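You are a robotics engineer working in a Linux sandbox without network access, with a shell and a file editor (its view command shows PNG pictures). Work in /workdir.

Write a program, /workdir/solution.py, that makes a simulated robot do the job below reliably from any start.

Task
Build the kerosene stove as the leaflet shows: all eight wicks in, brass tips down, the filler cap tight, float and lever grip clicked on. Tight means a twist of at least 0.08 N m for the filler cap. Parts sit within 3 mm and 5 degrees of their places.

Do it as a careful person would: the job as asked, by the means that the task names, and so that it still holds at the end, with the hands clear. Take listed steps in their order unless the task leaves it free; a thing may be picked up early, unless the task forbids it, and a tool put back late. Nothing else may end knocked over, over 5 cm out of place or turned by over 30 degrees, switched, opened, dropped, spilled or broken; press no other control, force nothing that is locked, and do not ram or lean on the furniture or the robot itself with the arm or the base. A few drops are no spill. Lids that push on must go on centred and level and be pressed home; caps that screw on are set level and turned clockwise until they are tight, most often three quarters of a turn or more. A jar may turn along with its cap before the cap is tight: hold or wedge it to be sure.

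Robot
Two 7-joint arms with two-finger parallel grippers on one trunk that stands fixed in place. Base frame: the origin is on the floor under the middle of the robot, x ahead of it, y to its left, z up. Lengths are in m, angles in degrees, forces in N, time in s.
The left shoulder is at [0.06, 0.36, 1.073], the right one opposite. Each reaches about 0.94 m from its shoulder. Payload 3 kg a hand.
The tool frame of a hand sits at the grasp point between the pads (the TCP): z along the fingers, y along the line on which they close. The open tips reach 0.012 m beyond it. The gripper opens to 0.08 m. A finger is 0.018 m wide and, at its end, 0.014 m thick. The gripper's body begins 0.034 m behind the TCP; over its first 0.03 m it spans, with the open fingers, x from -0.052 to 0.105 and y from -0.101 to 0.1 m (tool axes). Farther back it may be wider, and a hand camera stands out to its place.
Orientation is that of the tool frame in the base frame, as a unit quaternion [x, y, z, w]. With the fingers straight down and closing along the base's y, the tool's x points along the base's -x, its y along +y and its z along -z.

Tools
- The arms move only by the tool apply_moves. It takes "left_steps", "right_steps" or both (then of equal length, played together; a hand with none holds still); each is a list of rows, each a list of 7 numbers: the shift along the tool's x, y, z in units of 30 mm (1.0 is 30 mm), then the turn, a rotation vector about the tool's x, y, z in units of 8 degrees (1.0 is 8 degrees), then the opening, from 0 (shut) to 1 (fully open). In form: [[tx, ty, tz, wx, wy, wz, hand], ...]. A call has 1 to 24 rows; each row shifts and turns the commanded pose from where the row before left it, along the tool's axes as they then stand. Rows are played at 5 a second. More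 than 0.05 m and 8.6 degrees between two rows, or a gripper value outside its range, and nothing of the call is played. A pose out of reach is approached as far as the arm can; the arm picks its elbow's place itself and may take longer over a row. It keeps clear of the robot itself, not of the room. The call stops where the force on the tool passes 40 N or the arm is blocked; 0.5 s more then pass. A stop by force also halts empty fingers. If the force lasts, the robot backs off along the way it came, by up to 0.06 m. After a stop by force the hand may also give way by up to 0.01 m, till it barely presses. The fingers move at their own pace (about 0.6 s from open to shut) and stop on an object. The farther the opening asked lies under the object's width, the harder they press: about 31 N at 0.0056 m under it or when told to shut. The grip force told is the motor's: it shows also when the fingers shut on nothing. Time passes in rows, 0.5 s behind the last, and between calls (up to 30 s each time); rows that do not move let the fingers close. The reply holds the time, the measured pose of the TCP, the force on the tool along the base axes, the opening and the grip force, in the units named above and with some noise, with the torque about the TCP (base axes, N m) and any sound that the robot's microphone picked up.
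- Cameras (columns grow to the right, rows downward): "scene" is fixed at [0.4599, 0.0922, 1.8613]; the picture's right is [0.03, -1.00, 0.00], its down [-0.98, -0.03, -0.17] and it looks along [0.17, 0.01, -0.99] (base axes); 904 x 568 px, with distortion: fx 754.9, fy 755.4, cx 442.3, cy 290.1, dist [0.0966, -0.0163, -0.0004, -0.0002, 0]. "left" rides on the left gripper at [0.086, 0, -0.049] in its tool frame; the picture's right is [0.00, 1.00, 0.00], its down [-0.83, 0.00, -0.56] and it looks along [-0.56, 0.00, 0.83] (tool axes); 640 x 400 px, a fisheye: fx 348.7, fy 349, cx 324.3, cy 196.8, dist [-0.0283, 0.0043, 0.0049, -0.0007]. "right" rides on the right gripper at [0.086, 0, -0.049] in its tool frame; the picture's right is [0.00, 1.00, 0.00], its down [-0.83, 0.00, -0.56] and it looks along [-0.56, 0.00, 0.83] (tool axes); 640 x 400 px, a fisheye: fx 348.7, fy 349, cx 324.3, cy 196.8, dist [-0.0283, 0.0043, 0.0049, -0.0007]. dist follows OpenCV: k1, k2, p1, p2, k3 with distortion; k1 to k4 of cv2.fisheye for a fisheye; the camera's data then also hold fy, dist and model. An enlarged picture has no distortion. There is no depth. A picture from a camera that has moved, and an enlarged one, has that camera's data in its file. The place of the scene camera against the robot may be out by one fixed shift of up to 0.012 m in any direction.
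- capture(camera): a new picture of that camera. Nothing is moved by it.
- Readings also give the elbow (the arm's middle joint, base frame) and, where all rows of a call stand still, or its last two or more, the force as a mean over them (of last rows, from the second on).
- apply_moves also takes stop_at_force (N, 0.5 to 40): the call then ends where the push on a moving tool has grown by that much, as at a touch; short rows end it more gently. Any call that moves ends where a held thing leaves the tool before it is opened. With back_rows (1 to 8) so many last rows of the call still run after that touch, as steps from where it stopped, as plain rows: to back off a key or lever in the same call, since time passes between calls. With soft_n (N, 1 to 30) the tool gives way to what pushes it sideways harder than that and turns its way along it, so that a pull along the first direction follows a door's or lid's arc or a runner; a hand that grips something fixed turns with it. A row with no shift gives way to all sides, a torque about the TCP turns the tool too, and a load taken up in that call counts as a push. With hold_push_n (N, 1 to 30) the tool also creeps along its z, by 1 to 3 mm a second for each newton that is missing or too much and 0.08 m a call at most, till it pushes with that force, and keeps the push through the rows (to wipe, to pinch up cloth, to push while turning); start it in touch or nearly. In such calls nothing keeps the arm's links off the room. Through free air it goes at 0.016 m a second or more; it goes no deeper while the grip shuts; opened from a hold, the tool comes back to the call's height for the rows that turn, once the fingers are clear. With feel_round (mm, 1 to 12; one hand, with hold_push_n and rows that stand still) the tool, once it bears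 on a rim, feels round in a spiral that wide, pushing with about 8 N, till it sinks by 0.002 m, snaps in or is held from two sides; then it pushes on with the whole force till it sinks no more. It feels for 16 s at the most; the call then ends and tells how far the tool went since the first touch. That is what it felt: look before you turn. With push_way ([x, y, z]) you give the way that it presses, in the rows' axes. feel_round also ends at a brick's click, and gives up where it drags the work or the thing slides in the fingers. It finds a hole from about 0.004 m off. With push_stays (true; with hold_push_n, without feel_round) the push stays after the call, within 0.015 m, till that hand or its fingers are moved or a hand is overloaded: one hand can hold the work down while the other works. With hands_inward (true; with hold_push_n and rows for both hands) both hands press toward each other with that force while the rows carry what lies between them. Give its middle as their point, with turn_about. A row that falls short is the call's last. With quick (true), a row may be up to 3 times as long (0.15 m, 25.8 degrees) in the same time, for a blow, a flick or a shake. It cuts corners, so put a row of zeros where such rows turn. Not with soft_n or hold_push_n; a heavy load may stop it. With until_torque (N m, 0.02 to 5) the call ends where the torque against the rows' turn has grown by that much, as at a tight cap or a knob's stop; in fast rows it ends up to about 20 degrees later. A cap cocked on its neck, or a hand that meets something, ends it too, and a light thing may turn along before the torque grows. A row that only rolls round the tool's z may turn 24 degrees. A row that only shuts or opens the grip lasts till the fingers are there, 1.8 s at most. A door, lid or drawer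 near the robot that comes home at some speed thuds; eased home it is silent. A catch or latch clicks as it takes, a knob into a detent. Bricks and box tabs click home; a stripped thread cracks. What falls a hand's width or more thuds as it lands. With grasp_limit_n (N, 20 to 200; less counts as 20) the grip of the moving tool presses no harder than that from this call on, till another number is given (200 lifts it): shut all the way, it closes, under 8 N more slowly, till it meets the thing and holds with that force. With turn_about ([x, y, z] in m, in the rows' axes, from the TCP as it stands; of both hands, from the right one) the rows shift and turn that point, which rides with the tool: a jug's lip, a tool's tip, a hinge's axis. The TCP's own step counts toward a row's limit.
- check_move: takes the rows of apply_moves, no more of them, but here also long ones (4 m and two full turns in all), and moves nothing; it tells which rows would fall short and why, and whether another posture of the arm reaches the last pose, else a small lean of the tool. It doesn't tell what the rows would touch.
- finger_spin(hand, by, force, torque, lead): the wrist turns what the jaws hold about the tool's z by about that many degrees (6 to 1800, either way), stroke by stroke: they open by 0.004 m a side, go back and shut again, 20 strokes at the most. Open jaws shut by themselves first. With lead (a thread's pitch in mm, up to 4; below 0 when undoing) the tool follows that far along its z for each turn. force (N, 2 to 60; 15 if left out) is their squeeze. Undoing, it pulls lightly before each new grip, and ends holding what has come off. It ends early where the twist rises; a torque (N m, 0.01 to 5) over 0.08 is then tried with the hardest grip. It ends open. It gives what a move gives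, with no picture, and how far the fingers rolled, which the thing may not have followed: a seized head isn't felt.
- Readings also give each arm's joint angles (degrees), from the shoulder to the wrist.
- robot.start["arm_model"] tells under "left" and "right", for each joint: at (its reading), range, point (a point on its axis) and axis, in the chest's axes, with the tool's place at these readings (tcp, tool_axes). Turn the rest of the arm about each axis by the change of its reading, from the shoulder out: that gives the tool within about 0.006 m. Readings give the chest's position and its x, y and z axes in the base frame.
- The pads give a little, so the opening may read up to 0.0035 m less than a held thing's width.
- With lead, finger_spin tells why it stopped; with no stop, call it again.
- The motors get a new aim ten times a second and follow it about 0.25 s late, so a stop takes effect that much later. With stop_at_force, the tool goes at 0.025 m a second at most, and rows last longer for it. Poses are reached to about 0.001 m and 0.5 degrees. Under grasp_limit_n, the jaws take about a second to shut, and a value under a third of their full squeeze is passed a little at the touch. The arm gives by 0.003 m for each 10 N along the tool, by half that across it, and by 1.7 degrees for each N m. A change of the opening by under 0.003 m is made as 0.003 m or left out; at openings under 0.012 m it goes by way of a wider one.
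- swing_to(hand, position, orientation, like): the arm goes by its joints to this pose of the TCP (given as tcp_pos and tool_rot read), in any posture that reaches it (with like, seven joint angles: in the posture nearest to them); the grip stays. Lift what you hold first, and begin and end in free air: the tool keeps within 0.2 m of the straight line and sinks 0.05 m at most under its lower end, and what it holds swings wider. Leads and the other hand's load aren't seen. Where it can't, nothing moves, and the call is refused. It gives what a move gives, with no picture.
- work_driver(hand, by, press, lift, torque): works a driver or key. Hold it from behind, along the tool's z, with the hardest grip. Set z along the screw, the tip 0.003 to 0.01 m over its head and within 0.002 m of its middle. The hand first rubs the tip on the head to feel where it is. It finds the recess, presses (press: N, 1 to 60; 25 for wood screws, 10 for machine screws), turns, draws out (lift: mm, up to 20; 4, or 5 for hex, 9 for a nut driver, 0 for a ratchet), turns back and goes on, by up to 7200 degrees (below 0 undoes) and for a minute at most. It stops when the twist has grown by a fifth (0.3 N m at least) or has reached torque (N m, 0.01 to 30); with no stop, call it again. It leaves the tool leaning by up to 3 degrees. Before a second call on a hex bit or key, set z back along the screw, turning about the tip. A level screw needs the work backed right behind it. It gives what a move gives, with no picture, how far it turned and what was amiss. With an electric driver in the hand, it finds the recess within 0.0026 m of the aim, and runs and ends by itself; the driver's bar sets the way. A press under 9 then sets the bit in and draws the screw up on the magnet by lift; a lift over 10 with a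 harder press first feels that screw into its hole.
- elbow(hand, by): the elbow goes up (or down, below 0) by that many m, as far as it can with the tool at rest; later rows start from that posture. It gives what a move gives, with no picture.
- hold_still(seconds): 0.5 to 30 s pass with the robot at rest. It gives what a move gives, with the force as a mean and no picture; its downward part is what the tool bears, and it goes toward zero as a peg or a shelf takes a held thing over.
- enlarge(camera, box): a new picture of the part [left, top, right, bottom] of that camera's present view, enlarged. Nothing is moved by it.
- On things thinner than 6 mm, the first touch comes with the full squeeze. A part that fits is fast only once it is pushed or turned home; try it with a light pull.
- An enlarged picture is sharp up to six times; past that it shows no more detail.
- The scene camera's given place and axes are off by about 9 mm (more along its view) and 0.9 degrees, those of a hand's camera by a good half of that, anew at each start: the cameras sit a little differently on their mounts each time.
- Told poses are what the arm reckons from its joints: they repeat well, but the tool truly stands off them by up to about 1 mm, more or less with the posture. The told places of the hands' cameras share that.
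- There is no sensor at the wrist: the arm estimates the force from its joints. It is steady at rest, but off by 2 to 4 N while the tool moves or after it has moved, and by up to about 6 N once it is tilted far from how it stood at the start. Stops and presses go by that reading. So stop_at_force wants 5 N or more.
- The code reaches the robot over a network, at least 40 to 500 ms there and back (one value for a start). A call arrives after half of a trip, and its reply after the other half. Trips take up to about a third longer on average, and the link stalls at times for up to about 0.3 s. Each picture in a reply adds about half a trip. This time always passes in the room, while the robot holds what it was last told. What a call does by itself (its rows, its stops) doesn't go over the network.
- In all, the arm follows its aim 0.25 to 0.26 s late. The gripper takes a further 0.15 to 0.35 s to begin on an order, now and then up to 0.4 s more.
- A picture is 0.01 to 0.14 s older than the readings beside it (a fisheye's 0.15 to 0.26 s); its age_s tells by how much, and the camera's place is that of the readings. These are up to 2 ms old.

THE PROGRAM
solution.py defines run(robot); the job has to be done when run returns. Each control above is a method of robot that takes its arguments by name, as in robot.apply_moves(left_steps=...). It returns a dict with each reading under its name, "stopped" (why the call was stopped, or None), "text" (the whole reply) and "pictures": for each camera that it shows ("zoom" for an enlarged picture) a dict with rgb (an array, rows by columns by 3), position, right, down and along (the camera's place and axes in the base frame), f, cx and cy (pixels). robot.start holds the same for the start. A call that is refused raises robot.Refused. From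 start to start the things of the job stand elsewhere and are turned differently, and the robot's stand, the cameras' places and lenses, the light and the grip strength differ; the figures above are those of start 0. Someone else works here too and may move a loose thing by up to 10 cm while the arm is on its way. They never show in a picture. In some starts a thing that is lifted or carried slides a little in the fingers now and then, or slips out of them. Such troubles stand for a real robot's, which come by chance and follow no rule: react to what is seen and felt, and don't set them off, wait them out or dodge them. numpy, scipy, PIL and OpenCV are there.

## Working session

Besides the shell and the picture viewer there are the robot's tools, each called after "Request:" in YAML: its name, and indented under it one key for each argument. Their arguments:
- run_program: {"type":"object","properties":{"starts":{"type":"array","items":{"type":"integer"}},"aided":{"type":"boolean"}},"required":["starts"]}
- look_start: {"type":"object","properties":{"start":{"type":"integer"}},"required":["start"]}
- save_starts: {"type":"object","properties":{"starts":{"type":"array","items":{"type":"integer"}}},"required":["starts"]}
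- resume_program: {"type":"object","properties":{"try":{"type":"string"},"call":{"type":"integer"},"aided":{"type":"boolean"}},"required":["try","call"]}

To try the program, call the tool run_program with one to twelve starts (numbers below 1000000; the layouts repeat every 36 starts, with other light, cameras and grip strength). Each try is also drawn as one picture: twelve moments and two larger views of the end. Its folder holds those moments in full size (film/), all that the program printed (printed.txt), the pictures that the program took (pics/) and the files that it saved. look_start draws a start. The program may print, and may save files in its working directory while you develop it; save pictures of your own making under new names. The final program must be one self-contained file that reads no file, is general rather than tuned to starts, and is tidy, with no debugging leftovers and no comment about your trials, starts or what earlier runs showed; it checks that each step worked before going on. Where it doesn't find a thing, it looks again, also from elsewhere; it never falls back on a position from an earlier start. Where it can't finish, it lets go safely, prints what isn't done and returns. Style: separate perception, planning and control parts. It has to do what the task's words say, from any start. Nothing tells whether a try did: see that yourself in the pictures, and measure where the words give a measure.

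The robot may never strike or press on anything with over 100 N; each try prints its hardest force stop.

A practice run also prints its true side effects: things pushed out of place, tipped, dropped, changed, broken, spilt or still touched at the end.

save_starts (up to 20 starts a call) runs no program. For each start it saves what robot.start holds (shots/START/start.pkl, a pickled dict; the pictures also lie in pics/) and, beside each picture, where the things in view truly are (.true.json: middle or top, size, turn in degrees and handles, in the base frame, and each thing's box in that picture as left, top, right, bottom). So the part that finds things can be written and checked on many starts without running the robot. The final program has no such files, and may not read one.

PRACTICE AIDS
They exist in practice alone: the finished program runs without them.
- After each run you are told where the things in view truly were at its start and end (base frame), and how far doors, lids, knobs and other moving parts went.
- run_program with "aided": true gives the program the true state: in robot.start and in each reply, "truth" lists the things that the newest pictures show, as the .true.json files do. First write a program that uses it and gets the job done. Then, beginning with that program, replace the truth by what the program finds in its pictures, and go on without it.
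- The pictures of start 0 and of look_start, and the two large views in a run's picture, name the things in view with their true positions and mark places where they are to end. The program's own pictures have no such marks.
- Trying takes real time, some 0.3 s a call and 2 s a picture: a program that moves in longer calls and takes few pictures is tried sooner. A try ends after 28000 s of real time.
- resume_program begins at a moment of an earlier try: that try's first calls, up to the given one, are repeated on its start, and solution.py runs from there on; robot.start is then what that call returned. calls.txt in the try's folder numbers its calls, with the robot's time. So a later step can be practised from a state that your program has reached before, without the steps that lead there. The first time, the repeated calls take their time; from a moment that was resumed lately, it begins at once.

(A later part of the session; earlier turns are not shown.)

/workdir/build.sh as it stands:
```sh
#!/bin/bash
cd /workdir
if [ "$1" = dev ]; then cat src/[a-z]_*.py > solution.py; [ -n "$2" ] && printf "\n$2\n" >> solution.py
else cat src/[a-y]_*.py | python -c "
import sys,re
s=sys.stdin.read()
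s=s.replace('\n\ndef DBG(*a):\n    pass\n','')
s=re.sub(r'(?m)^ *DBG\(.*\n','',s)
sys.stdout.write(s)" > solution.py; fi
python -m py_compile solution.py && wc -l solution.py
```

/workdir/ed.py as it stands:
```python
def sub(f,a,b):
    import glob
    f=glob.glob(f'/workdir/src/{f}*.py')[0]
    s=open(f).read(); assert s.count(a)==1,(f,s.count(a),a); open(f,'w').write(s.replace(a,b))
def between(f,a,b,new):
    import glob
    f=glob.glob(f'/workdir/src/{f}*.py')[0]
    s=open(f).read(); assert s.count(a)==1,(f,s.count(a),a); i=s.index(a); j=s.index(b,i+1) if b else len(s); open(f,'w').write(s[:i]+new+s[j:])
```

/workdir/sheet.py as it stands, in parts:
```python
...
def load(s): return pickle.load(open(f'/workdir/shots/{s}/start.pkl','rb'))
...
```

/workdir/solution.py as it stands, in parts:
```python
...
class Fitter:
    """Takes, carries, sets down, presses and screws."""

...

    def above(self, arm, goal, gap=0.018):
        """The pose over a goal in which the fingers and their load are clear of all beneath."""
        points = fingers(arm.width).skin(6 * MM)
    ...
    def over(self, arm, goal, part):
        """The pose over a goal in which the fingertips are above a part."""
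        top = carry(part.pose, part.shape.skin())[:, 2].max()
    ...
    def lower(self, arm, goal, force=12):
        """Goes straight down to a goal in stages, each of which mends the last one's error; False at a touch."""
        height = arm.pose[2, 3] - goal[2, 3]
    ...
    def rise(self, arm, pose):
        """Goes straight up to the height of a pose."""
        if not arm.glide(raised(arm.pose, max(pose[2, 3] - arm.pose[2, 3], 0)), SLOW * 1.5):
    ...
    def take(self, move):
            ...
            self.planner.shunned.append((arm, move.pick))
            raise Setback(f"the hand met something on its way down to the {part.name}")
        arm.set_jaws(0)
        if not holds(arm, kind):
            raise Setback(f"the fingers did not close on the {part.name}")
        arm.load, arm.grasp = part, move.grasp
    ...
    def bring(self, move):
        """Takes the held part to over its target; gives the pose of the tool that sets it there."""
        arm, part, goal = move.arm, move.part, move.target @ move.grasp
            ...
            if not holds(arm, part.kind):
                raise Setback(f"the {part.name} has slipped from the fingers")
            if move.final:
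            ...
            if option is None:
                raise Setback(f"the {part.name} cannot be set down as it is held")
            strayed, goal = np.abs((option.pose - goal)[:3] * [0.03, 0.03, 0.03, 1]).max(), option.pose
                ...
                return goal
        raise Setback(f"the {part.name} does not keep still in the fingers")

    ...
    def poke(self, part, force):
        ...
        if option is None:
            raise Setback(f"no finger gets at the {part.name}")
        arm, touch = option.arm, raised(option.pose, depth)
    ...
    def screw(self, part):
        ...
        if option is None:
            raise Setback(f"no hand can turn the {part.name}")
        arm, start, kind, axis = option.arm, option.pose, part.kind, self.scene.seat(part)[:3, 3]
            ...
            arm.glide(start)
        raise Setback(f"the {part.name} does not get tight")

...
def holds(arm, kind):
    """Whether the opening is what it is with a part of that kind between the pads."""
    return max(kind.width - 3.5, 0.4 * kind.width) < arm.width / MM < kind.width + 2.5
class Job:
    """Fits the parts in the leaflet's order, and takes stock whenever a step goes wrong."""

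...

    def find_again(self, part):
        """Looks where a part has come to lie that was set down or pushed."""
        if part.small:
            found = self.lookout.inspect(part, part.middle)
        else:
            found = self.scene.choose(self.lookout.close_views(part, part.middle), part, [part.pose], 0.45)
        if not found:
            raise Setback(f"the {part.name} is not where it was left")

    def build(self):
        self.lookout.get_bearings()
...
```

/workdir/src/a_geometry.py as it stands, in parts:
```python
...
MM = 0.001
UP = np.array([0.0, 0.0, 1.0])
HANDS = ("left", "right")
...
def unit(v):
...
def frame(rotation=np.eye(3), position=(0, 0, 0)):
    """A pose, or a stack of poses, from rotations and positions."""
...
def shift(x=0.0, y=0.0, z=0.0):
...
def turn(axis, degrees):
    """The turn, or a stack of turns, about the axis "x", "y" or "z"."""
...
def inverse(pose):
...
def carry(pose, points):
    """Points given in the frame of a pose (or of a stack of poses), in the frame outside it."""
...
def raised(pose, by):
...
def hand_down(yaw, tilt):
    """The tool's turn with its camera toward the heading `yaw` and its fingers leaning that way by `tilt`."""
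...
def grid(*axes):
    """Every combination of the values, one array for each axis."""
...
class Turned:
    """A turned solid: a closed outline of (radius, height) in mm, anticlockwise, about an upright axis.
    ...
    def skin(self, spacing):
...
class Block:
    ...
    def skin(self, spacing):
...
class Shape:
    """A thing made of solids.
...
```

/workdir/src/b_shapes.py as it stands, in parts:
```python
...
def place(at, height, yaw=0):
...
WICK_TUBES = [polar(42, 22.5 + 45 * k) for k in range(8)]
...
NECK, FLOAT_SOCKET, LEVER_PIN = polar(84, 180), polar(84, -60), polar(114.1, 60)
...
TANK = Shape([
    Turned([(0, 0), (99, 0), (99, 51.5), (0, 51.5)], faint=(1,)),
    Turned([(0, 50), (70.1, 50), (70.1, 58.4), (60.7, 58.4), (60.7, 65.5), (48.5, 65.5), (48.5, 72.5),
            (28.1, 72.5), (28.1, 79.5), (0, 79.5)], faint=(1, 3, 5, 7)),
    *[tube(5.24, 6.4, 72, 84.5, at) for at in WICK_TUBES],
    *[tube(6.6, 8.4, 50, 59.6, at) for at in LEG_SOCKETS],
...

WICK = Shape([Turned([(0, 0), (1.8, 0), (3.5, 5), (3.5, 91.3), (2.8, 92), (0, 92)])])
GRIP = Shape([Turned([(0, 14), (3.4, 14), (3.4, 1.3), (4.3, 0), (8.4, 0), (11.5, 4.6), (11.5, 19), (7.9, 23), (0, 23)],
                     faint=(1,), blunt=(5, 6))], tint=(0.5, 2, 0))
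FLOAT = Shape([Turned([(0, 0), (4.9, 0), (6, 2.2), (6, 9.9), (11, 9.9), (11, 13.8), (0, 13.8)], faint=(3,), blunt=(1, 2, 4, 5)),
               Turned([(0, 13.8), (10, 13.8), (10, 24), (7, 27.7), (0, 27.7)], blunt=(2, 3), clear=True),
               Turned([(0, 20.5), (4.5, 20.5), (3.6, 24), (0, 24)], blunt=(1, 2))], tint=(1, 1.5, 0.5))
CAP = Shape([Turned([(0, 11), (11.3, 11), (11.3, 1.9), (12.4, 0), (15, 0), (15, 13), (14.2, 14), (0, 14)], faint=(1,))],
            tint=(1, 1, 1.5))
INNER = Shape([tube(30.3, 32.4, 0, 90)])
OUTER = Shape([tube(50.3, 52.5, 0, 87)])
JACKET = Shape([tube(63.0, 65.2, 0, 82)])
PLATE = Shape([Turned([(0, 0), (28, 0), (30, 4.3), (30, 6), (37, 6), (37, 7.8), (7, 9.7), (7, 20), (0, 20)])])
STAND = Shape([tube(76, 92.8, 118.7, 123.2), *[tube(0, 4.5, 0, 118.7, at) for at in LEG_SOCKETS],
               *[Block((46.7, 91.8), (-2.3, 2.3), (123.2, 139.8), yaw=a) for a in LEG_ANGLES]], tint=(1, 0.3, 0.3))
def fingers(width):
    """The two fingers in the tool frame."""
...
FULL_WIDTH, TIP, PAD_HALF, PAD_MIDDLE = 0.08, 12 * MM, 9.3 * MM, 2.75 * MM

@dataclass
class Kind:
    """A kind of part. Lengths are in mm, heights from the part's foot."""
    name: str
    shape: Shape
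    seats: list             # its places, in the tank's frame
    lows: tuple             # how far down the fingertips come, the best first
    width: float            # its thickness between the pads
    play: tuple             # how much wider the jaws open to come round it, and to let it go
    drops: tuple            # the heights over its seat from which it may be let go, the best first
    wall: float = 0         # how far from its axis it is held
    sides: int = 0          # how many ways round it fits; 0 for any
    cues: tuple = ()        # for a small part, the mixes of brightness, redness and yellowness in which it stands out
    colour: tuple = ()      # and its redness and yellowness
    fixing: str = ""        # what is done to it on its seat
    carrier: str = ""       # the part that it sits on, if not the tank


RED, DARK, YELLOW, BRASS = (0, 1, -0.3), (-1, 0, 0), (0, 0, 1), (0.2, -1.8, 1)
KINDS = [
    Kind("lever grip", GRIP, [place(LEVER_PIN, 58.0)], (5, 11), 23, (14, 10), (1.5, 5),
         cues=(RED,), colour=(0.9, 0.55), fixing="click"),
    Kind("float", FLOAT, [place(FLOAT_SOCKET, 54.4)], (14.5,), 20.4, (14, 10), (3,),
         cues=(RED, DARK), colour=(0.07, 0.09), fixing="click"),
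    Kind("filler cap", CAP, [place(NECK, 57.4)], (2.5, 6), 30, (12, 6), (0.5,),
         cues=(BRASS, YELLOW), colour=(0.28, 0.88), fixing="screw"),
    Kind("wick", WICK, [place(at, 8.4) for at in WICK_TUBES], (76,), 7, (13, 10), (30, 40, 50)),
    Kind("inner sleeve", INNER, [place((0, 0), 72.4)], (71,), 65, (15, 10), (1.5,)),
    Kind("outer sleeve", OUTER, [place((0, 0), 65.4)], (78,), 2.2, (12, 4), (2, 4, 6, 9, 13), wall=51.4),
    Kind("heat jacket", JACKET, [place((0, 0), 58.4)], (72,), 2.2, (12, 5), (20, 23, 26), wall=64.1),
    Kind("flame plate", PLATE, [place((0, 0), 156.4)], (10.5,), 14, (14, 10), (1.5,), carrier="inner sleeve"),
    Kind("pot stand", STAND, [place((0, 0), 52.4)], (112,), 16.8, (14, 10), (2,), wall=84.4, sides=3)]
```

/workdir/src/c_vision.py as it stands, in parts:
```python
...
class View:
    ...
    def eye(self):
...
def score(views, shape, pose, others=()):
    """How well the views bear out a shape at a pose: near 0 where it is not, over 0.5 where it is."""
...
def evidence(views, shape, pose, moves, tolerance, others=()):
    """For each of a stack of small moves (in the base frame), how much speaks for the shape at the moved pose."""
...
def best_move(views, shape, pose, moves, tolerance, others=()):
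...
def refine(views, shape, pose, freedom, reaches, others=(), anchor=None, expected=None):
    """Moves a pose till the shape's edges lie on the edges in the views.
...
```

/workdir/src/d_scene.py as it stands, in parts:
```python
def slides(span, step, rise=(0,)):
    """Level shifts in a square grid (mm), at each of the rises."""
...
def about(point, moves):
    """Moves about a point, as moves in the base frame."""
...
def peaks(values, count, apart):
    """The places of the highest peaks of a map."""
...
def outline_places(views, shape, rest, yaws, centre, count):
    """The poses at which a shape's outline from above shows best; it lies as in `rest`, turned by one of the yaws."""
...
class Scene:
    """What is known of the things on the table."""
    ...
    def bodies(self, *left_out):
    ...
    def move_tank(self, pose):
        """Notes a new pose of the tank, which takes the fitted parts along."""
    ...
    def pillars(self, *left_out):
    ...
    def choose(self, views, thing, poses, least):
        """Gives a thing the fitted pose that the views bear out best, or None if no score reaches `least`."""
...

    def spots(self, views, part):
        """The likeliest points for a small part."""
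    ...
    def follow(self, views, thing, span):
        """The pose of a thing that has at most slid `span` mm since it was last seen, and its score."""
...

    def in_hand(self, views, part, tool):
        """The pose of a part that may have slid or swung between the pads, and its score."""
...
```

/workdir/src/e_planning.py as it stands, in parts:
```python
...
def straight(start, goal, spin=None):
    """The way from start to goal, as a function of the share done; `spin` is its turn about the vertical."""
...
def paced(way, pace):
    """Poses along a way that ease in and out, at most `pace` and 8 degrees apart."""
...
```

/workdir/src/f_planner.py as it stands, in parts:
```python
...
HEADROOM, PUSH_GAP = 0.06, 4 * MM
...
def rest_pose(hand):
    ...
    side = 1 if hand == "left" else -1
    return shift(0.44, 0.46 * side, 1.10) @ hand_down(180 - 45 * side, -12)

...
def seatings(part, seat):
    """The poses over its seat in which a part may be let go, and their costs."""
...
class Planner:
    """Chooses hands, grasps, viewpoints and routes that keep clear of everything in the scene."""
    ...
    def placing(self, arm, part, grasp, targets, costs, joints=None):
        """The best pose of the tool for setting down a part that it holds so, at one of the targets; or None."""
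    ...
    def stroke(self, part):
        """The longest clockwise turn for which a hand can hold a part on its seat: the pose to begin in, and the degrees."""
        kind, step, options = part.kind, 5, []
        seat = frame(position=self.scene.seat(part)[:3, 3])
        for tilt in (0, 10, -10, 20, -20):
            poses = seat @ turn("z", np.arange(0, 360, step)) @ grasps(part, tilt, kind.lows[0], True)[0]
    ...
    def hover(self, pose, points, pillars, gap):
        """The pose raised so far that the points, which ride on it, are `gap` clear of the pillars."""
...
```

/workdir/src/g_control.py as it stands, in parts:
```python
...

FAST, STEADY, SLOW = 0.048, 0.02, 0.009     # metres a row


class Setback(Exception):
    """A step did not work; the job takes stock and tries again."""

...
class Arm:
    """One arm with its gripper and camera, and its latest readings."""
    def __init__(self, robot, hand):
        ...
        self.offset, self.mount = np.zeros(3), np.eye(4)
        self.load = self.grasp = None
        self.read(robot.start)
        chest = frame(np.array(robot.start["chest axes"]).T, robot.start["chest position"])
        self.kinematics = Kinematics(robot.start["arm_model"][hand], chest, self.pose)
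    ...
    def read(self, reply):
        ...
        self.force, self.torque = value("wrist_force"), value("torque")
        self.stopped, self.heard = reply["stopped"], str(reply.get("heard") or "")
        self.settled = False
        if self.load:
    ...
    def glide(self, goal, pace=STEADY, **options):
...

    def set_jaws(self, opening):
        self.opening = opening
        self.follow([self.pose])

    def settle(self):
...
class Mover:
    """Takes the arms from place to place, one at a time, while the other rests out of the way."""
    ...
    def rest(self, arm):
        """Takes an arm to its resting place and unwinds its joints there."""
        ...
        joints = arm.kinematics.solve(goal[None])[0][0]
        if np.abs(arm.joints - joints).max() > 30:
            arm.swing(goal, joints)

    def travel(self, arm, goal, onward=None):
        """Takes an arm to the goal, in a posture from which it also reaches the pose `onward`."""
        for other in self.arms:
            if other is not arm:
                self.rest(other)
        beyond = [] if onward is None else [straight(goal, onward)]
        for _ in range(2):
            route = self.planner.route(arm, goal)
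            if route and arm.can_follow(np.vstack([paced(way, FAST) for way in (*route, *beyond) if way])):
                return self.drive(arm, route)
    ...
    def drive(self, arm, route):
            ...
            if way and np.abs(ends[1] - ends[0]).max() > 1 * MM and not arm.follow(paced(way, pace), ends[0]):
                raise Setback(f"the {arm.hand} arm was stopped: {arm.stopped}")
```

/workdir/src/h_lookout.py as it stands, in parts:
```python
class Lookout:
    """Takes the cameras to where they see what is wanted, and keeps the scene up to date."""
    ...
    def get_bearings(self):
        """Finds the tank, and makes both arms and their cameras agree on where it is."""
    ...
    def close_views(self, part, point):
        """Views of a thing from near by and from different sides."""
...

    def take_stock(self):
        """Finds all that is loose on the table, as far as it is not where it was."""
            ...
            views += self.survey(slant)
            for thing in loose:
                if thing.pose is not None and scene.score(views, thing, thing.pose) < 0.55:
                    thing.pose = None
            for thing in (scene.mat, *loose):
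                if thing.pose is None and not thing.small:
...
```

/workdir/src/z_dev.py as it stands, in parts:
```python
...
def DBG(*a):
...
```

```bash
cd /workdir && python - <<'EOF'
from ed import *
sub('f','return shift(0.44, 0.46 * side, 1.10) @ hand_down(180 - 45 * side, -12)','return shift(0.44, 0.46 * side, 1.09) @ hand_down(180 - 60 * side, -28)')
sub('f','''        seat = frame(position=self.scene.seat(part)[:3, 3])
''','''        seat = frame(position=self.scene.seat(part)[:3, 3] + THREAD_LENGTH * UP)
''')
sub('b','WICK = Shape([Turned([(0, 0), (1.8, 0), (3.5, 5), (3.5, 91.3), (2.8, 92), (0, 92)])])','WICK = Shape([Turned([(0, 0), (1.8, 0), (3.5, 5), (3.5, 91.7), (0, 91.7)], blunt=(1, 2))])')
sub('b','''INNER = Shape''','''THREAD_LENGTH, THREAD_DEGREES = 4 * MM, 720
INNER = Shape''')
between('b','@dataclass\nclass Kind',None,'''@dataclass
class Kind:
    """A kind of part. Lengths are in mm, heights from the part's foot."""
    step: int               # its number in the leaflet
    name: str
    shape: Shape
    seats: list             # its places, in the tank's frame
    lows: tuple             # how far down the fingertips come, the best first
    width: float            # its thickness between the pads
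    play: tuple             # how much wider the jaws open to come round it, and to let it go
    drops: tuple            # the heights over its seat from which it may be let go, the best first
    wall: float = 0         # how far from its axis it is held
    sides: int = 0          # how many ways round it fits; 0 for any
    cues: tuple = ()        # for a small part, the mixes of brightness, redness and yellowness that show it
    colour: tuple = ()      # and its own redness and yellowness
    fixing: str = ""        # what is done to it on its seat
    carrier: str = ""       # the part that it sits on, if not the tank


RED, DARK, YELLOW, BRASS = (0, 1, -0.3), (-1, 0, 0), (0, 0, 1), (0.2, -1.8, 1)
KINDS = [
    Kind(2, "lever grip", GRIP, [place(LEVER_PIN, 58.1)], (5, 11), 23, (14, 10), (1.8, 5),
         cues=(RED,), colour=(0.9, 0.55), fixing="click"),
    Kind(2, "float", FLOAT, [place(FLOAT_SOCKET, 54.8)], (14.5,), 20.4, (14, 10), (2.6,),
         cues=(RED, DARK), colour=(0.07, 0.09), fixing="click"),
    Kind(2, "filler cap", CAP, [place(NECK, 53.6)], (2.5, 6), 30, (12, 6), (4.3,),
         cues=(BRASS, YELLOW), colour=(0.28, 0.88), fixing="screw"),
    Kind(3, "wick", WICK, [place(at, 8.4) for at in WICK_TUBES], (76,), 7, (13, 10), (30, 40, 50)),
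    Kind(4, "inner sleeve", INNER, [place((0, 0), 72.4)], (71,), 65, (15, 10), (1.5,)),
    Kind(5, "outer sleeve", OUTER, [place((0, 0), 65.4)], (78,), 2.2, (12, 4), (2, 4, 6, 9, 13), wall=51.4),
    Kind(6, "heat jacket", JACKET, [place((0, 0), 58.4)], (72,), 2.2, (12, 5), (20, 23, 26), wall=64.1),
    Kind(7, "flame plate", PLATE, [place((0, 0), 156.4)], (10.5,), 14, (14, 10), (1.5,), carrier="inner sleeve"),
    Kind(8, "pot stand", STAND, [place((0, 0), 52.4)], (112,), 16.8, (14, 10), (2,), wall=84.4, sides=3)]
''')
between('d','    def in_hand(self','def DBG','''    def likeliest(self, views, part, poses):
        """The first of some poses unless a later one is clearly borne out better, and its score."""
        scores = [self.score(views, part, pose) for pose in poses]
        best = np.argmax(scores - 0.04 * np.arange(len(poses)))
        DBG("  likeliest", np.array(scores))
        return poses[best], scores[best]

    def in_hand(self, views, part, tool):
        """The pose of a part that may have slid or swung between the pads, and its score."""
        shape, others, pads = part.shape, self.bodies(part), tool @ shift(z=PAD_MIDDLE)
        droop = 5 if part.kind.wall else 1
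        freedom = np.array([2, 0.3, 2, droop, 4, droop / 2])
        reaches = (3, 2, 1.5, 1, 1, 0.7) if part.kind.wall else (1.5, 1, 1, 0.7, 0.5)
        along, out, swing, sag = grid(np.arange(-8, 8.1, 2), np.arange(-4, 12.1, 2), np.arange(-24, 24.1, 2),
                                      np.arange(-8, 8.1, 2) if part.kind.wall else [0])
        slips = pads @ shift(along * MM, 0, out * MM) @ turn("y", swing) @ turn("x", sag) @ inverse(pads)
        slipped = best_move(views, shape, part.pose, slips, 1.2 * MM, others)
        return self.likeliest(views, part, [refine(views, shape, pose, share * freedom, reaches, others, pads)
                                            for pose, share in ((part.pose, 0.15), (part.pose, 1), (slipped, 1))])

    def on_seat(self, views, part, highest):
        """The pose of a part that was let go on its seat and may stand up to `highest` over it, and its score."""
        shape, others, seat, moves = part.shape, self.bodies(part), self.seat(part), slides(2, 1)
        poses = raised(seat, np.arange(0, highest, 1.5 * MM))
        values = np.array([evidence(views, shape, pose, moves, 0.6 * MM, others) for pose in poses])
        rises = [0, *{top[0] for top in peaks(values.max(1, keepdims=True), 3, 1)} - {0}]
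        poses = [moves[np.argmax(values[rise])] @ poses[rise] for rise in rises]
        freedom = (1.5, 1.5, 1.5, 2, 2, 0 if part.round else 2)
        return self.likeliest(views, part, [refine(views, shape, pose, freedom, (1.5, 1, 1, 0.7), others,
                                                   pose @ shift(z=0.7 * shape.height)) for pose in poses])


''')
sub('d','''    def spots(self, views, part):''','''    def find_tank_again(self, views):
        """Looks for the tank all over the table; False if it isn't seen."""
        poses = []
        for pose in outline_places(views, TANK, np.eye(4), [0], self.tank.pose[:3, 3], 3):
            pose = best_move(views, TANK, pose, about(pose[:3, 3], turn("z", np.arange(0, 360, 1.5))), 1 * MM)
            poses.append(refine(views, TANK, pose, (3, 3, 0, 0, 0, 3), (3, 2, 1.5, 1)))
        scores = [score(views, TANK, pose) for pose in poses]
        DBG("tank again", np.array(scores))
        if max(scores) > 0.35:
            self.move_tank(poses[np.argmax(scores)])
        return max(scores) > 0.35

    def spots(self, views, part):''')
sub('h','''            for thing in loose:
                if thing.pose is not None and scene.score(views, thing, thing.pose) < 0.55:
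                    thing.pose = None
''','''            if scene.score(views, scene.tank, scene.tank.pose) < 0.5 and not scene.find_tank_again(views):
                missing = [scene.tank.name]
                continue
            for thing in loose:
                DBG("  stock", thing.name, thing.pose is not None and scene.score(views, thing, thing.pose))
                if thing.pose is not None and scene.score(views, thing, thing.pose) < 0.42:
                    thing.pose = None
''')
sub('g','''        self.load = self.grasp = None
''','''        self.load = self.grasp = None
        self.clicked = False
''')
sub('g','''        self.stopped, self.heard = reply["stopped"], str(reply.get("heard") or "")
''','''        self.stopped = reply["stopped"]
        self.clicked |= any(sound in str(reply.get("heard")) for sound in ("snap", "click"))
''')
sub('g','''        if np.abs(arm.joints - joints).max() > 30:
            arm.swing(goal, joints)
''','''        if np.abs(arm.joints - joints).max() > 30:
            arm.swing(goal, joints)
        if not arm.load and arm.opening < FULL_WIDTH:
            arm.set_jaws(FULL_WIDTH)
''')
sub('g','''    def travel(self, arm, goal, onward=None):
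        """Takes an arm to the goal, in a posture from which it also reaches the pose `onward`."""
        for other in self.arms:
            if other is not arm:
                self.rest(other)
''','''    def travel(self, arm, goal, onward=None, opening=None):
        """Takes an arm to the goal, in a posture from which it also reaches the pose `onward`."""
        for other in self.arms:
            if other is not arm:
                self.rest(other)
''')
sub('g','''            route = self.planner.route(arm, goal)
            if route and''','''            if opening is not None:
                arm.set_jaws(opening)
            route = self.planner.route(arm, goal)
            if route and''')
EOF
cat > src/y_job.py <<'EOF'


class Fitter:
    """Takes, carries, sets down, presses and screws."""

    def __init__(self, scene, planner, mover, lookout):
        self.scene, self.planner, self.mover, self.lookout = scene, planner, mover, lookout

    def above(self, arm, goal, gap=0.018):
        """The pose over a goal in which the fingers and their load are clear of all beneath."""
        points = fingers(arm.width).skin(6 * MM)
        if arm.load:
            points = np.vstack([points, carry(inverse(arm.grasp), arm.load.shape.skin(6 * MM))])
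        return self.planner.hover(goal, points, self.scene.pillars(arm.load), gap)

    def lower(self, arm, goal, force=12):
        """Goes straight down to a goal in stages, each of which mends the last one's error; False at a touch."""
        height = arm.pose[2, 3] - goal[2, 3]
        stages = [rise for rise in (height - 4 * MM, height - 14 * MM, 5 * MM) if rise >= 5 * MM]
        return all(arm.glide(raised(goal, rise), SLOW, stop_at_force=force) for rise in (*sorted(stages)[::-1], 0))

    def rise(self, arm, pose):
        """Goes straight up to the height of a pose."""
        if not arm.glide(raised(arm.pose, max(pose[2, 3] - arm.pose[2, 3], 0)), 1.5 * SLOW):
            raise Setback(f"the {arm.hand} arm was stopped: {arm.stopped}")

    def descend(self, arm, goal, part):
        """Brings the empty fingers down beside a part."""
        start = arm.pose
        if not self.lower(arm, goal):
            self.planner.shunned.append((arm, goal))
            self.rise(arm, start)
            raise Setback(f"the hand met something on its way down to the {part.name}")

    def take(self, move):
        arm, part, kind = move.arm, move.part, move.part.kind
        opening = (kind.width + kind.play[0]) * MM
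        self.mover.travel(arm, over(move.pick, opening, part), move.pick, opening)
        self.descend(arm, self.lookout.confirm(arm, part) @ move.pick, part)
        arm.set_jaws(0)
        if not holds(arm, kind):
            arm.set_jaws(opening)
            self.planner.shunned.append((arm, move.pick))
            raise Setback(f"the fingers did not close on the {part.name}")
        arm.load, arm.grasp, arm.clicked = part, move.grasp, False
        self.rise(arm, self.above(arm, arm.pose))

    def bring(self, move):
        """Takes the held part to over its target; gives the pose of the tool that sets it there."""
        arm, part, goal = move.arm, move.part, move.target @ move.arm.grasp
        for _ in range(4):
            self.mover.travel(arm, self.above(arm, goal, 0.014), goal)
            if not holds(arm, part.kind):
                raise Setback(f"the {part.name} has slipped from the fingers")
            if move.final:
                self.lookout.confirm_tank(arm, self.scene.seat(part))
            self.lookout.check_load(arm)
            targets, costs = seatings(part, self.scene.seat(part)) if move.final else (move.target[None], 0)
            swing = np.linalg.norm((targets @ arm.grasp - goal)[:, :3, :3], axis=(1, 2))
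            option = self.planner.placing(arm, part, arm.grasp, targets, costs + 10 * swing)
            if option is None:
                raise Setback(f"the {part.name} cannot be set down as it is held")
            strayed, goal = np.abs((option.pose - goal)[:3] * [0.03, 0.03, 0.03, 1]).max(), option.pose
            if strayed < 3 * MM:
                return goal
        raise Setback(f"the {part.name} does not keep still in the fingers")

    def set_down(self, move):
        """Brings the held part down on its target, and aims anew if it meets something on the way."""
        arm, part = move.arm, move.part
        for _ in range(3):
            goal = self.bring(move)
            start = arm.pose
            reached = self.lower(arm, goal) or arm.pose[2, 3] - goal[2, 3] < 2.5 * MM
            if not holds(arm, part.kind):
                raise Setback(f"the {part.name} has slipped from the fingers")
            if reached:
                return
            self.rise(arm, start)
        raise Setback(f"the {part.name} meets something on its way down")

    def let_go(self, arm):
        part, arm.load = arm.load, None
        arm.set_jaws((part.kind.width + part.kind.play[1]) * MM)
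        self.rise(arm, over(arm.pose, arm.width, part))

    def put_back(self, move):
        """Sets a part down where it was taken from, if the fingers still hold it."""
        arm, part = move.arm, move.part
        if holds(arm, part.kind):
            goal = raised(move.source @ arm.grasp, 1 * MM)
            self.rise(arm, self.above(arm, arm.pose))
            self.mover.travel(arm, self.above(arm, goal))
            self.lower(arm, goal)
            self.let_go(arm)
        else:
            arm.load, part.pose = None, None

    def press(self, arm, depth, force):
        """Presses down step by step till there is a click, the force is reached or the hand has sunk by `depth`."""
        arm.settle()
        aim, lowest, before = arm.pose, arm.pose[2, 3] - depth, arm.force
        for _ in range(15):
            push = arm.force - before
            if arm.clicked or push[2] > force or arm.pose[2, 3] < lowest:
                break
            step = np.array([*(0.2 * MM * push[:2] * (push[2] > 6)), -2.5 * MM])
            if not arm.follow(frame(position=np.outer((0.5, 1), step)) @ aim, aim):
                return
            aim = frame(position=step) @ aim
        DBG("pressed", (arm.pose[2, 3] - lowest - depth) / MM, arm.force - before, arm.clicked)
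        arm.follow(paced(straight(aim, arm.pose), SLOW), aim)

    def poke(self, part, force):
        """Presses a part home with the shut fingertips; gives the arm."""
        top = carry(part.pose, part.shape.height * UP)
        depth = max(top[2] - carry(self.scene.seat(part), part.shape.height * UP)[2], 0)
        option = self.planner.poke(part, top - depth * UP)
        if option is None:
            raise Setback(f"no finger gets at the {part.name}")
        arm, touch = option.arm, raised(option.pose, depth)
        self.mover.travel(arm, raised(touch, 0.02), option.pose, opening=0)
        arm.clicked = False
        self.lower(arm, raised(touch, 3 * MM))
        self.press(arm, depth + (8 if part.kind.fixing else 3) * MM, force)
        self.rise(arm, raised(touch, 0.03))
        arm.set_jaws(0.05)
        return arm

    def strokes(self, part, count):
        """Turns a cap clockwise so many times; gives the arm, the degrees turned and the twists felt."""
        option, arc = self.planner.stroke(part)
        if option is None:
            raise Setback(f"no hand can turn the {part.name}")
        arm, start, kind, twists = option.arm, option.pose, part.kind, []
        opening = (kind.width + kind.play[1]) * MM
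        way = about(self.scene.seat(part)[:3, 3], turn("z", -np.linspace(0, arc, 16))) @ start
        self.mover.travel(arm, over(start, opening, part), way[-1], opening)
        self.descend(arm, start, part)
        for _ in range(count):
            arm.glide(start)
            arm.set_jaws(0, grasp_limit_n=CAP_SQUEEZE)
            if not holds(arm, kind):
                arm.set_jaws(opening, grasp_limit_n=FULL_SQUEEZE)
                raise Setback(f"the fingers did not close on the {part.name}")
            for k in range(0, 15, 3):
                arm.follow(way[k + 1:k + 4], way[k])
                twists.append(arm.torque[2])
            arm.set_jaws(opening, grasp_limit_n=FULL_SQUEEZE)
        self.rise(arm, over(arm.pose, opening, part))
        return arm, count * arc, twists

    def screw(self, part):
        """Screws a cap down its thread and on, till its twist has risen and the pads slip on it."""
        turned, twists = 0, []
        while turned < 2.5 * THREAD_DEGREES:
            arm, degrees, felt = self.strokes(part, 3)
            turned, twists = turned + degrees, twists + felt
            offset, leaning = self.lookout.check_seat(arm, part, THREAD_LENGTH + 6 * MM)
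            risen = np.mean(felt[-10:]) - np.mean(twists[:30])
            DBG("strokes", turned, offset / MM, leaning, risen, np.array(felt).reshape(-1, 5).mean(1))
            if leaning > 5 or offset[2] > THREAD_LENGTH + 2.5 * MM:
                raise Setback(f"the {part.name} is cocked on its neck")
            if turned > THREAD_DEGREES + 45 and offset[2] < 1.2 * MM and (risen > TIGHT or turned > 1.7 * THREAD_DEGREES):
                return
        raise Setback(f"the {part.name} does not get tight")

    def shove(self, move):
        arm, part = move.arm, move.part
        self.mover.travel(arm, over(move.start, move.width, part), move.start, move.width)
        self.lookout.confirm(arm, part)
        self.descend(arm, move.start, part)
        arm.glide(frame(position=move.move + PUSH_GAP * unit(move.move)) @ move.start, 4 * MM, stop_at_force=10)
        pushed = (arm.pose - move.start)[:3, 3] * [1, 1, 0] - PUSH_GAP * unit(move.move)
        arm.glide(frame(position=-2 * MM * unit(move.move)) @ arm.pose, SLOW)
        self.rise(arm, over(arm.pose, move.width, part))
        part.pose = frame(position=pushed) @ part.pose


def over(goal, width, part):
    """The pose over a goal in which the fingertips are above a part."""
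    top = carry(part.pose, part.shape.skin())[:, 2].max()
    return raised(goal, max(top + 0.018 - carry(goal, fingers(width).skin())[:, 2].min(), 0.01))


def holds(arm, kind):
    """Whether the opening is what it is with a part of that kind between the pads."""
    return max(kind.width - 3.5, 0.4 * kind.width) < arm.width / MM < kind.width + 2.5


class Job:
    """Fits the parts in the leaflet's order, and takes stock whenever a step goes wrong."""

    def __init__(self, robot):
        self.robot, self.arms = robot, [Arm(robot, hand) for hand in HANDS]
        self.scene = Scene()
        self.planner = Planner(self.scene, self.arms)
        self.mover = Mover(self.arms, self.planner)
        self.lookout = Lookout(self.scene, self.planner, self.mover)
        self.fitter = Fitter(self.scene, self.planner, self.mover, self.lookout)
        self.has_bearings = self.has_stock = False

    def next_move(self):
        """A move for one of the parts of the leaflet's first unfinished step."""
        due = [part for part in self.scene.parts if not part.fitted]
        due = [part for part in due if part.kind.step == due[0].kind.step]
        for part in due:
            move = self.planner.next_move(part)
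            DBG("move", part, move)
            if move:
                return move
        raise Setback(f"there is no way to take the {due[0].name} to its place")

    def advance(self, move):
        arm, part = move.arm, move.part
        if isinstance(move, Shove):
            self.fitter.shove(move)
            return self.lookout.find_again(part)
        try:
            self.fitter.take(move)
            self.fitter.set_down(move)
        except (Setback, Replan):
            if arm.load:
                self.has_stock = False
                self.fitter.put_back(move)
            raise
        height = part.pose[2, 3] - self.scene.seat(part)[2, 3]
        if move.final and part.kind.fixing == "click":
            self.fitter.press(arm, height + 3 * MM, 24)
        self.fitter.let_go(arm)
        if move.final:
            self.finish(arm, part, height + 0.012)
        else:
            self.lookout.find_again(part)

    def finish(self, arm, part, highest):
        """Makes sure that a part which was let go over its seat is home and fast."""
        fixing = part.kind.fixing
        for attempt in range(3):
            offset, leaning = self.lookout.check_seat(arm, part, highest)
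            DBG("done", part.name, offset / MM, leaning, arm.clicked)
            if np.hypot(*offset[:2]) > 3.3 * MM or leaning > 4.5:
                raise Setback(f"the {part.name} sits askew")
            if fixing == "screw":
                self.fitter.screw(part)
            if fixing == "screw" or abs(offset[2]) < 2 * MM and (arm.clicked or not fixing):
                part.fitted = True
                return
            if attempt == 2 or not (fixing or part.shape is WICK):
                break
            arm = self.fitter.poke(part, 32 if fixing else 12)
        raise Setback(f"the {part.name} does not go home")

    def step(self):
        if not self.has_bearings:
            self.lookout.get_bearings()
            self.has_bearings = True
        elif not self.has_stock:
            self.lookout.take_stock()
            self.has_stock = True
        else:
            self.advance(self.next_move())

    def withdraw(self):
        """Lets go of anything held and takes the hands straight up out of the work."""
        for arm in self.arms:
            if arm.load:
                self.fitter.lower(arm, raised(arm.pose, -0.3))
                self.fitter.let_go(arm)
            arm.glide(raised(arm.pose, max(self.scene.floor + 0.23 - arm.pose[2, 3], 0)), SLOW, stop_at_force=15)

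    def build(self):
        setbacks = 0
        for _ in range(150):
            if all(part.fitted for part in self.scene.parts) or setbacks > MOST_SETBACKS:
                break
            try:
                self.step()
            except Replan as reason:
                print(f"Planning anew: {reason}")
            except (Setback, self.robot.Refused) as reason:
                print(f"Taking stock: {reason}")
                setbacks, self.has_stock = setbacks + 1, False
                if self.has_bearings:
                    self.withdraw()
        for arm in self.arms:
            self.mover.rest(arm)
        missing = [part.name for part in self.scene.parts if not part.fitted]
        print("Not done: " + ", ".join(missing) if missing else "The stove is built.")


def run(robot):
    Job(robot).build()
EOF
python - <<'EOF'
from ed import *
sub('g','''FAST, STEADY, SLOW = 0.048, 0.02, 0.009     # metres a row
''','''FAST, STEADY, SLOW = 0.048, 0.02, 0.009     # metres a row
CAP_SQUEEZE, FULL_SQUEEZE = 26, 200         # N; with the first the pads slip on the tight cap before the tank turns
TIGHT = 0.08                                # N m
MOST_SETBACKS = 4
''')
sub('g','''    def set_jaws(self, opening):
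        self.opening = opening
        self.follow([self.pose])
''','''    def set_jaws(self, opening, **options):
        self.opening = opening
        self.follow([self.pose], **options)
''')
sub('h','''    def take_stock(self):''','''    def find_again(self, part):
        """Looks how a part has come to lie that was set down or pushed."""
        if part.small:
            found = self.inspect(part, part.middle)
        else:
            found = self.scene.choose(self.close_views(part, part.middle), part, [part.pose], 0.45)
        if not found:
            raise Setback(f"the {part.name} is not where it was left")

    def take_stock(self):''')
EOF
./build.sh dev
```

```text
2136 solution.py
```

Request:
run_program:
  starts: [16,13]
  aided: true

```text
start 16: the program ran to its end; ended at 1326 s after 1022 calls; force stops 1, the hardest at 94 N; side effects: ws stand is still touched; picture: runs/018_start16/film.png
truly, at the start (base frame, m): stove wick middle [0.521, 0.182, 0.797], turned -90.0 degrees; stove wick middle [0.559, 0.182, 0.797], turned -90.0 degrees; stove wick middle [0.521, 0.144, 0.797], turned -90.0 degrees; stove wick middle [0.559, 0.144, 0.797], turned -90.0 degrees; stove wick middle [0.521, 0.106, 0.797], turned -90.0 degrees; stove wick middle [0.559, 0.106, 0.797], turned -90.0 degrees; stove wick middle [0.521, 0.068, 0.797], turned -90.0 degrees; stove wick middle [0.559, 0.068, 0.797], turned -90.0 degrees; inner sleeve middle [0.483, -0.085, 0.796], turned 36.0 degrees; outer sleeve middle [0.72, -0.27, 0.794], turned -90.0 degrees; heat jacket middle [0.694, -0.478, 0.792], turned -82.0 degrees; flame plate middle [0.503, -0.363, 0.761], turned 57.0 degrees; pot stand middle [0.723, 0.256, 0.821], turned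 -120.0 degrees; filler cap middle [0.487, -0.272, 0.758], turned -69.0 degrees; oil float middle [0.54, -0.16, 0.765], turned -90.0 degrees; lever grip middle [0.662, 0.07, 0.762], turned 98.0 degrees
truly, at the end (base frame, m): stove wick middle [0.656, -0.067, 0.805], turned -129.0 degrees; stove wick middle [0.735, -0.097, 0.805], turned -100.0 degrees; stove wick middle [0.679, -0.044, 0.805], turned -129.0 degrees; stove wick middle [0.713, -0.121, 0.805], turned -138.0 degrees; stove wick middle [0.711, -0.043, 0.805], turned -111.0 degrees; stove wick middle [0.681, -0.121, 0.805], turned -129.0 degrees; stove wick middle [0.734, -0.065, 0.805], turned -111.0 degrees; stove wick middle [0.658, -0.099, 0.805], turned -121.0 degrees; inner sleeve middle [0.696, -0.082, 0.868], turned 69.0 degrees; outer sleeve middle [0.695, -0.082, 0.859], turned -49.0 degrees; heat jacket middle [0.697, -0.082, 0.85], turned -81.0 degrees; flame plate middle [0.696, -0.082, 0.917], turned 128.0 degrees; pot stand middle [0.377, 0.415, 1.014], turned -59.0 degrees; filler cap middle [0.612, -0.084, 0.811], turned -103.0 degrees; oil float middle [0.74, -0.154, 0.819], turned -133.0 degrees; lever grip middle [0.751, 0.018, 0.82], turned 95.0 degrees
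Taking stock: the lever grip is no longer where it was
Taking stock: the left arm was stopped: stopped in row 8 (left hand): the force on the tool passed its limit at 94 N (the readings are from after the stop); the commanded pose is now the measured one
Taking stock: not to be seen: pot stand
Taking stock: not to be seen: pot stand
Taking stock: not to be seen: pot stand
Not done: pot stand
cpu 228

start 13: the program ran to its end; ended at 1297 s after 1036 calls; force stops 0; side effects: none; picture: runs/018_start13/film.png
truly, at the start (base frame, m): stove wick middle [0.471, 0.232, 0.797], turned -90.0 degrees; stove wick middle [0.509, 0.232, 0.797], turned -90.0 degrees; stove wick middle [0.471, 0.194, 0.797], turned -90.0 degrees; stove wick middle [0.509, 0.194, 0.797], turned -90.0 degrees; stove wick middle [0.471, 0.156, 0.797], turned -90.0 degrees; stove wick middle [0.509, 0.156, 0.797], turned -90.0 degrees; stove wick middle [0.471, 0.118, 0.797], turned -90.0 degrees; stove wick middle [0.509, 0.118, 0.797], turned -90.0 degrees; inner sleeve middle [0.481, -0.195, 0.796], turned 110.0 degrees; outer sleeve middle [0.67, -0.22, 0.794], turned -90.0 degrees; heat jacket middle [0.66, -0.38, 0.792], turned -90.0 degrees; flame plate middle [0.454, -0.358, 0.761], turned -118.0 degrees; pot stand middle [0.685, 0.302, 0.821], turned -41.0 degrees; filler cap middle [0.409, 0.263, 0.755], turned -131.0 degrees; oil float middle [0.491, -0.126, 0.762], turned 141.0 degrees; lever grip middle [0.418, 0.203, 0.762], turned -29.0 degrees
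truly, at the end (base frame, m): stove wick middle [0.601, -0.013, 0.805], turned -120.0 degrees; stove wick middle [0.679, -0.047, 0.805], turned -140.0 degrees; stove wick middle [0.624, 0.009, 0.805], turned -102.0 degrees; stove wick middle [0.656, -0.069, 0.805], turned -111.0 degrees; stove wick middle [0.656, 0.009, 0.805], turned -109.0 degrees; stove wick middle [0.624, -0.068, 0.805], turned -108.0 degrees; stove wick middle [0.678, -0.013, 0.805], turned -107.0 degrees; stove wick middle [0.601, -0.045, 0.805], turned -109.0 degrees; inner sleeve middle [0.639, -0.029, 0.868], turned 139.0 degrees; outer sleeve middle [0.64, -0.03, 0.859], turned -90.0 degrees; heat jacket middle [0.641, -0.029, 0.85], turned -42.0 degrees; flame plate middle [0.639, -0.029, 0.917], turned -140.0 degrees; pot stand middle [0.754, 0.157, 0.819], turned 75.0 degrees; filler cap middle [0.556, -0.029, 0.811], turned 42.0 degrees; oil float middle [0.681, -0.103, 0.819], turned 50.0 degrees; lever grip middle [0.698, 0.069, 0.82], turned -74.0 degrees
Taking stock: the left arm was stopped: stopped in row 7 (left hand): the held thing left the tool; the commanded pose is now the measured one
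Taking stock: not to be seen: pot stand
Taking stock: not to be seen: pot stand
Taking stock: not to be seen: pot stand
Taking stock: not to be seen: pot stand
Not done: pot stand
cpu 241
```

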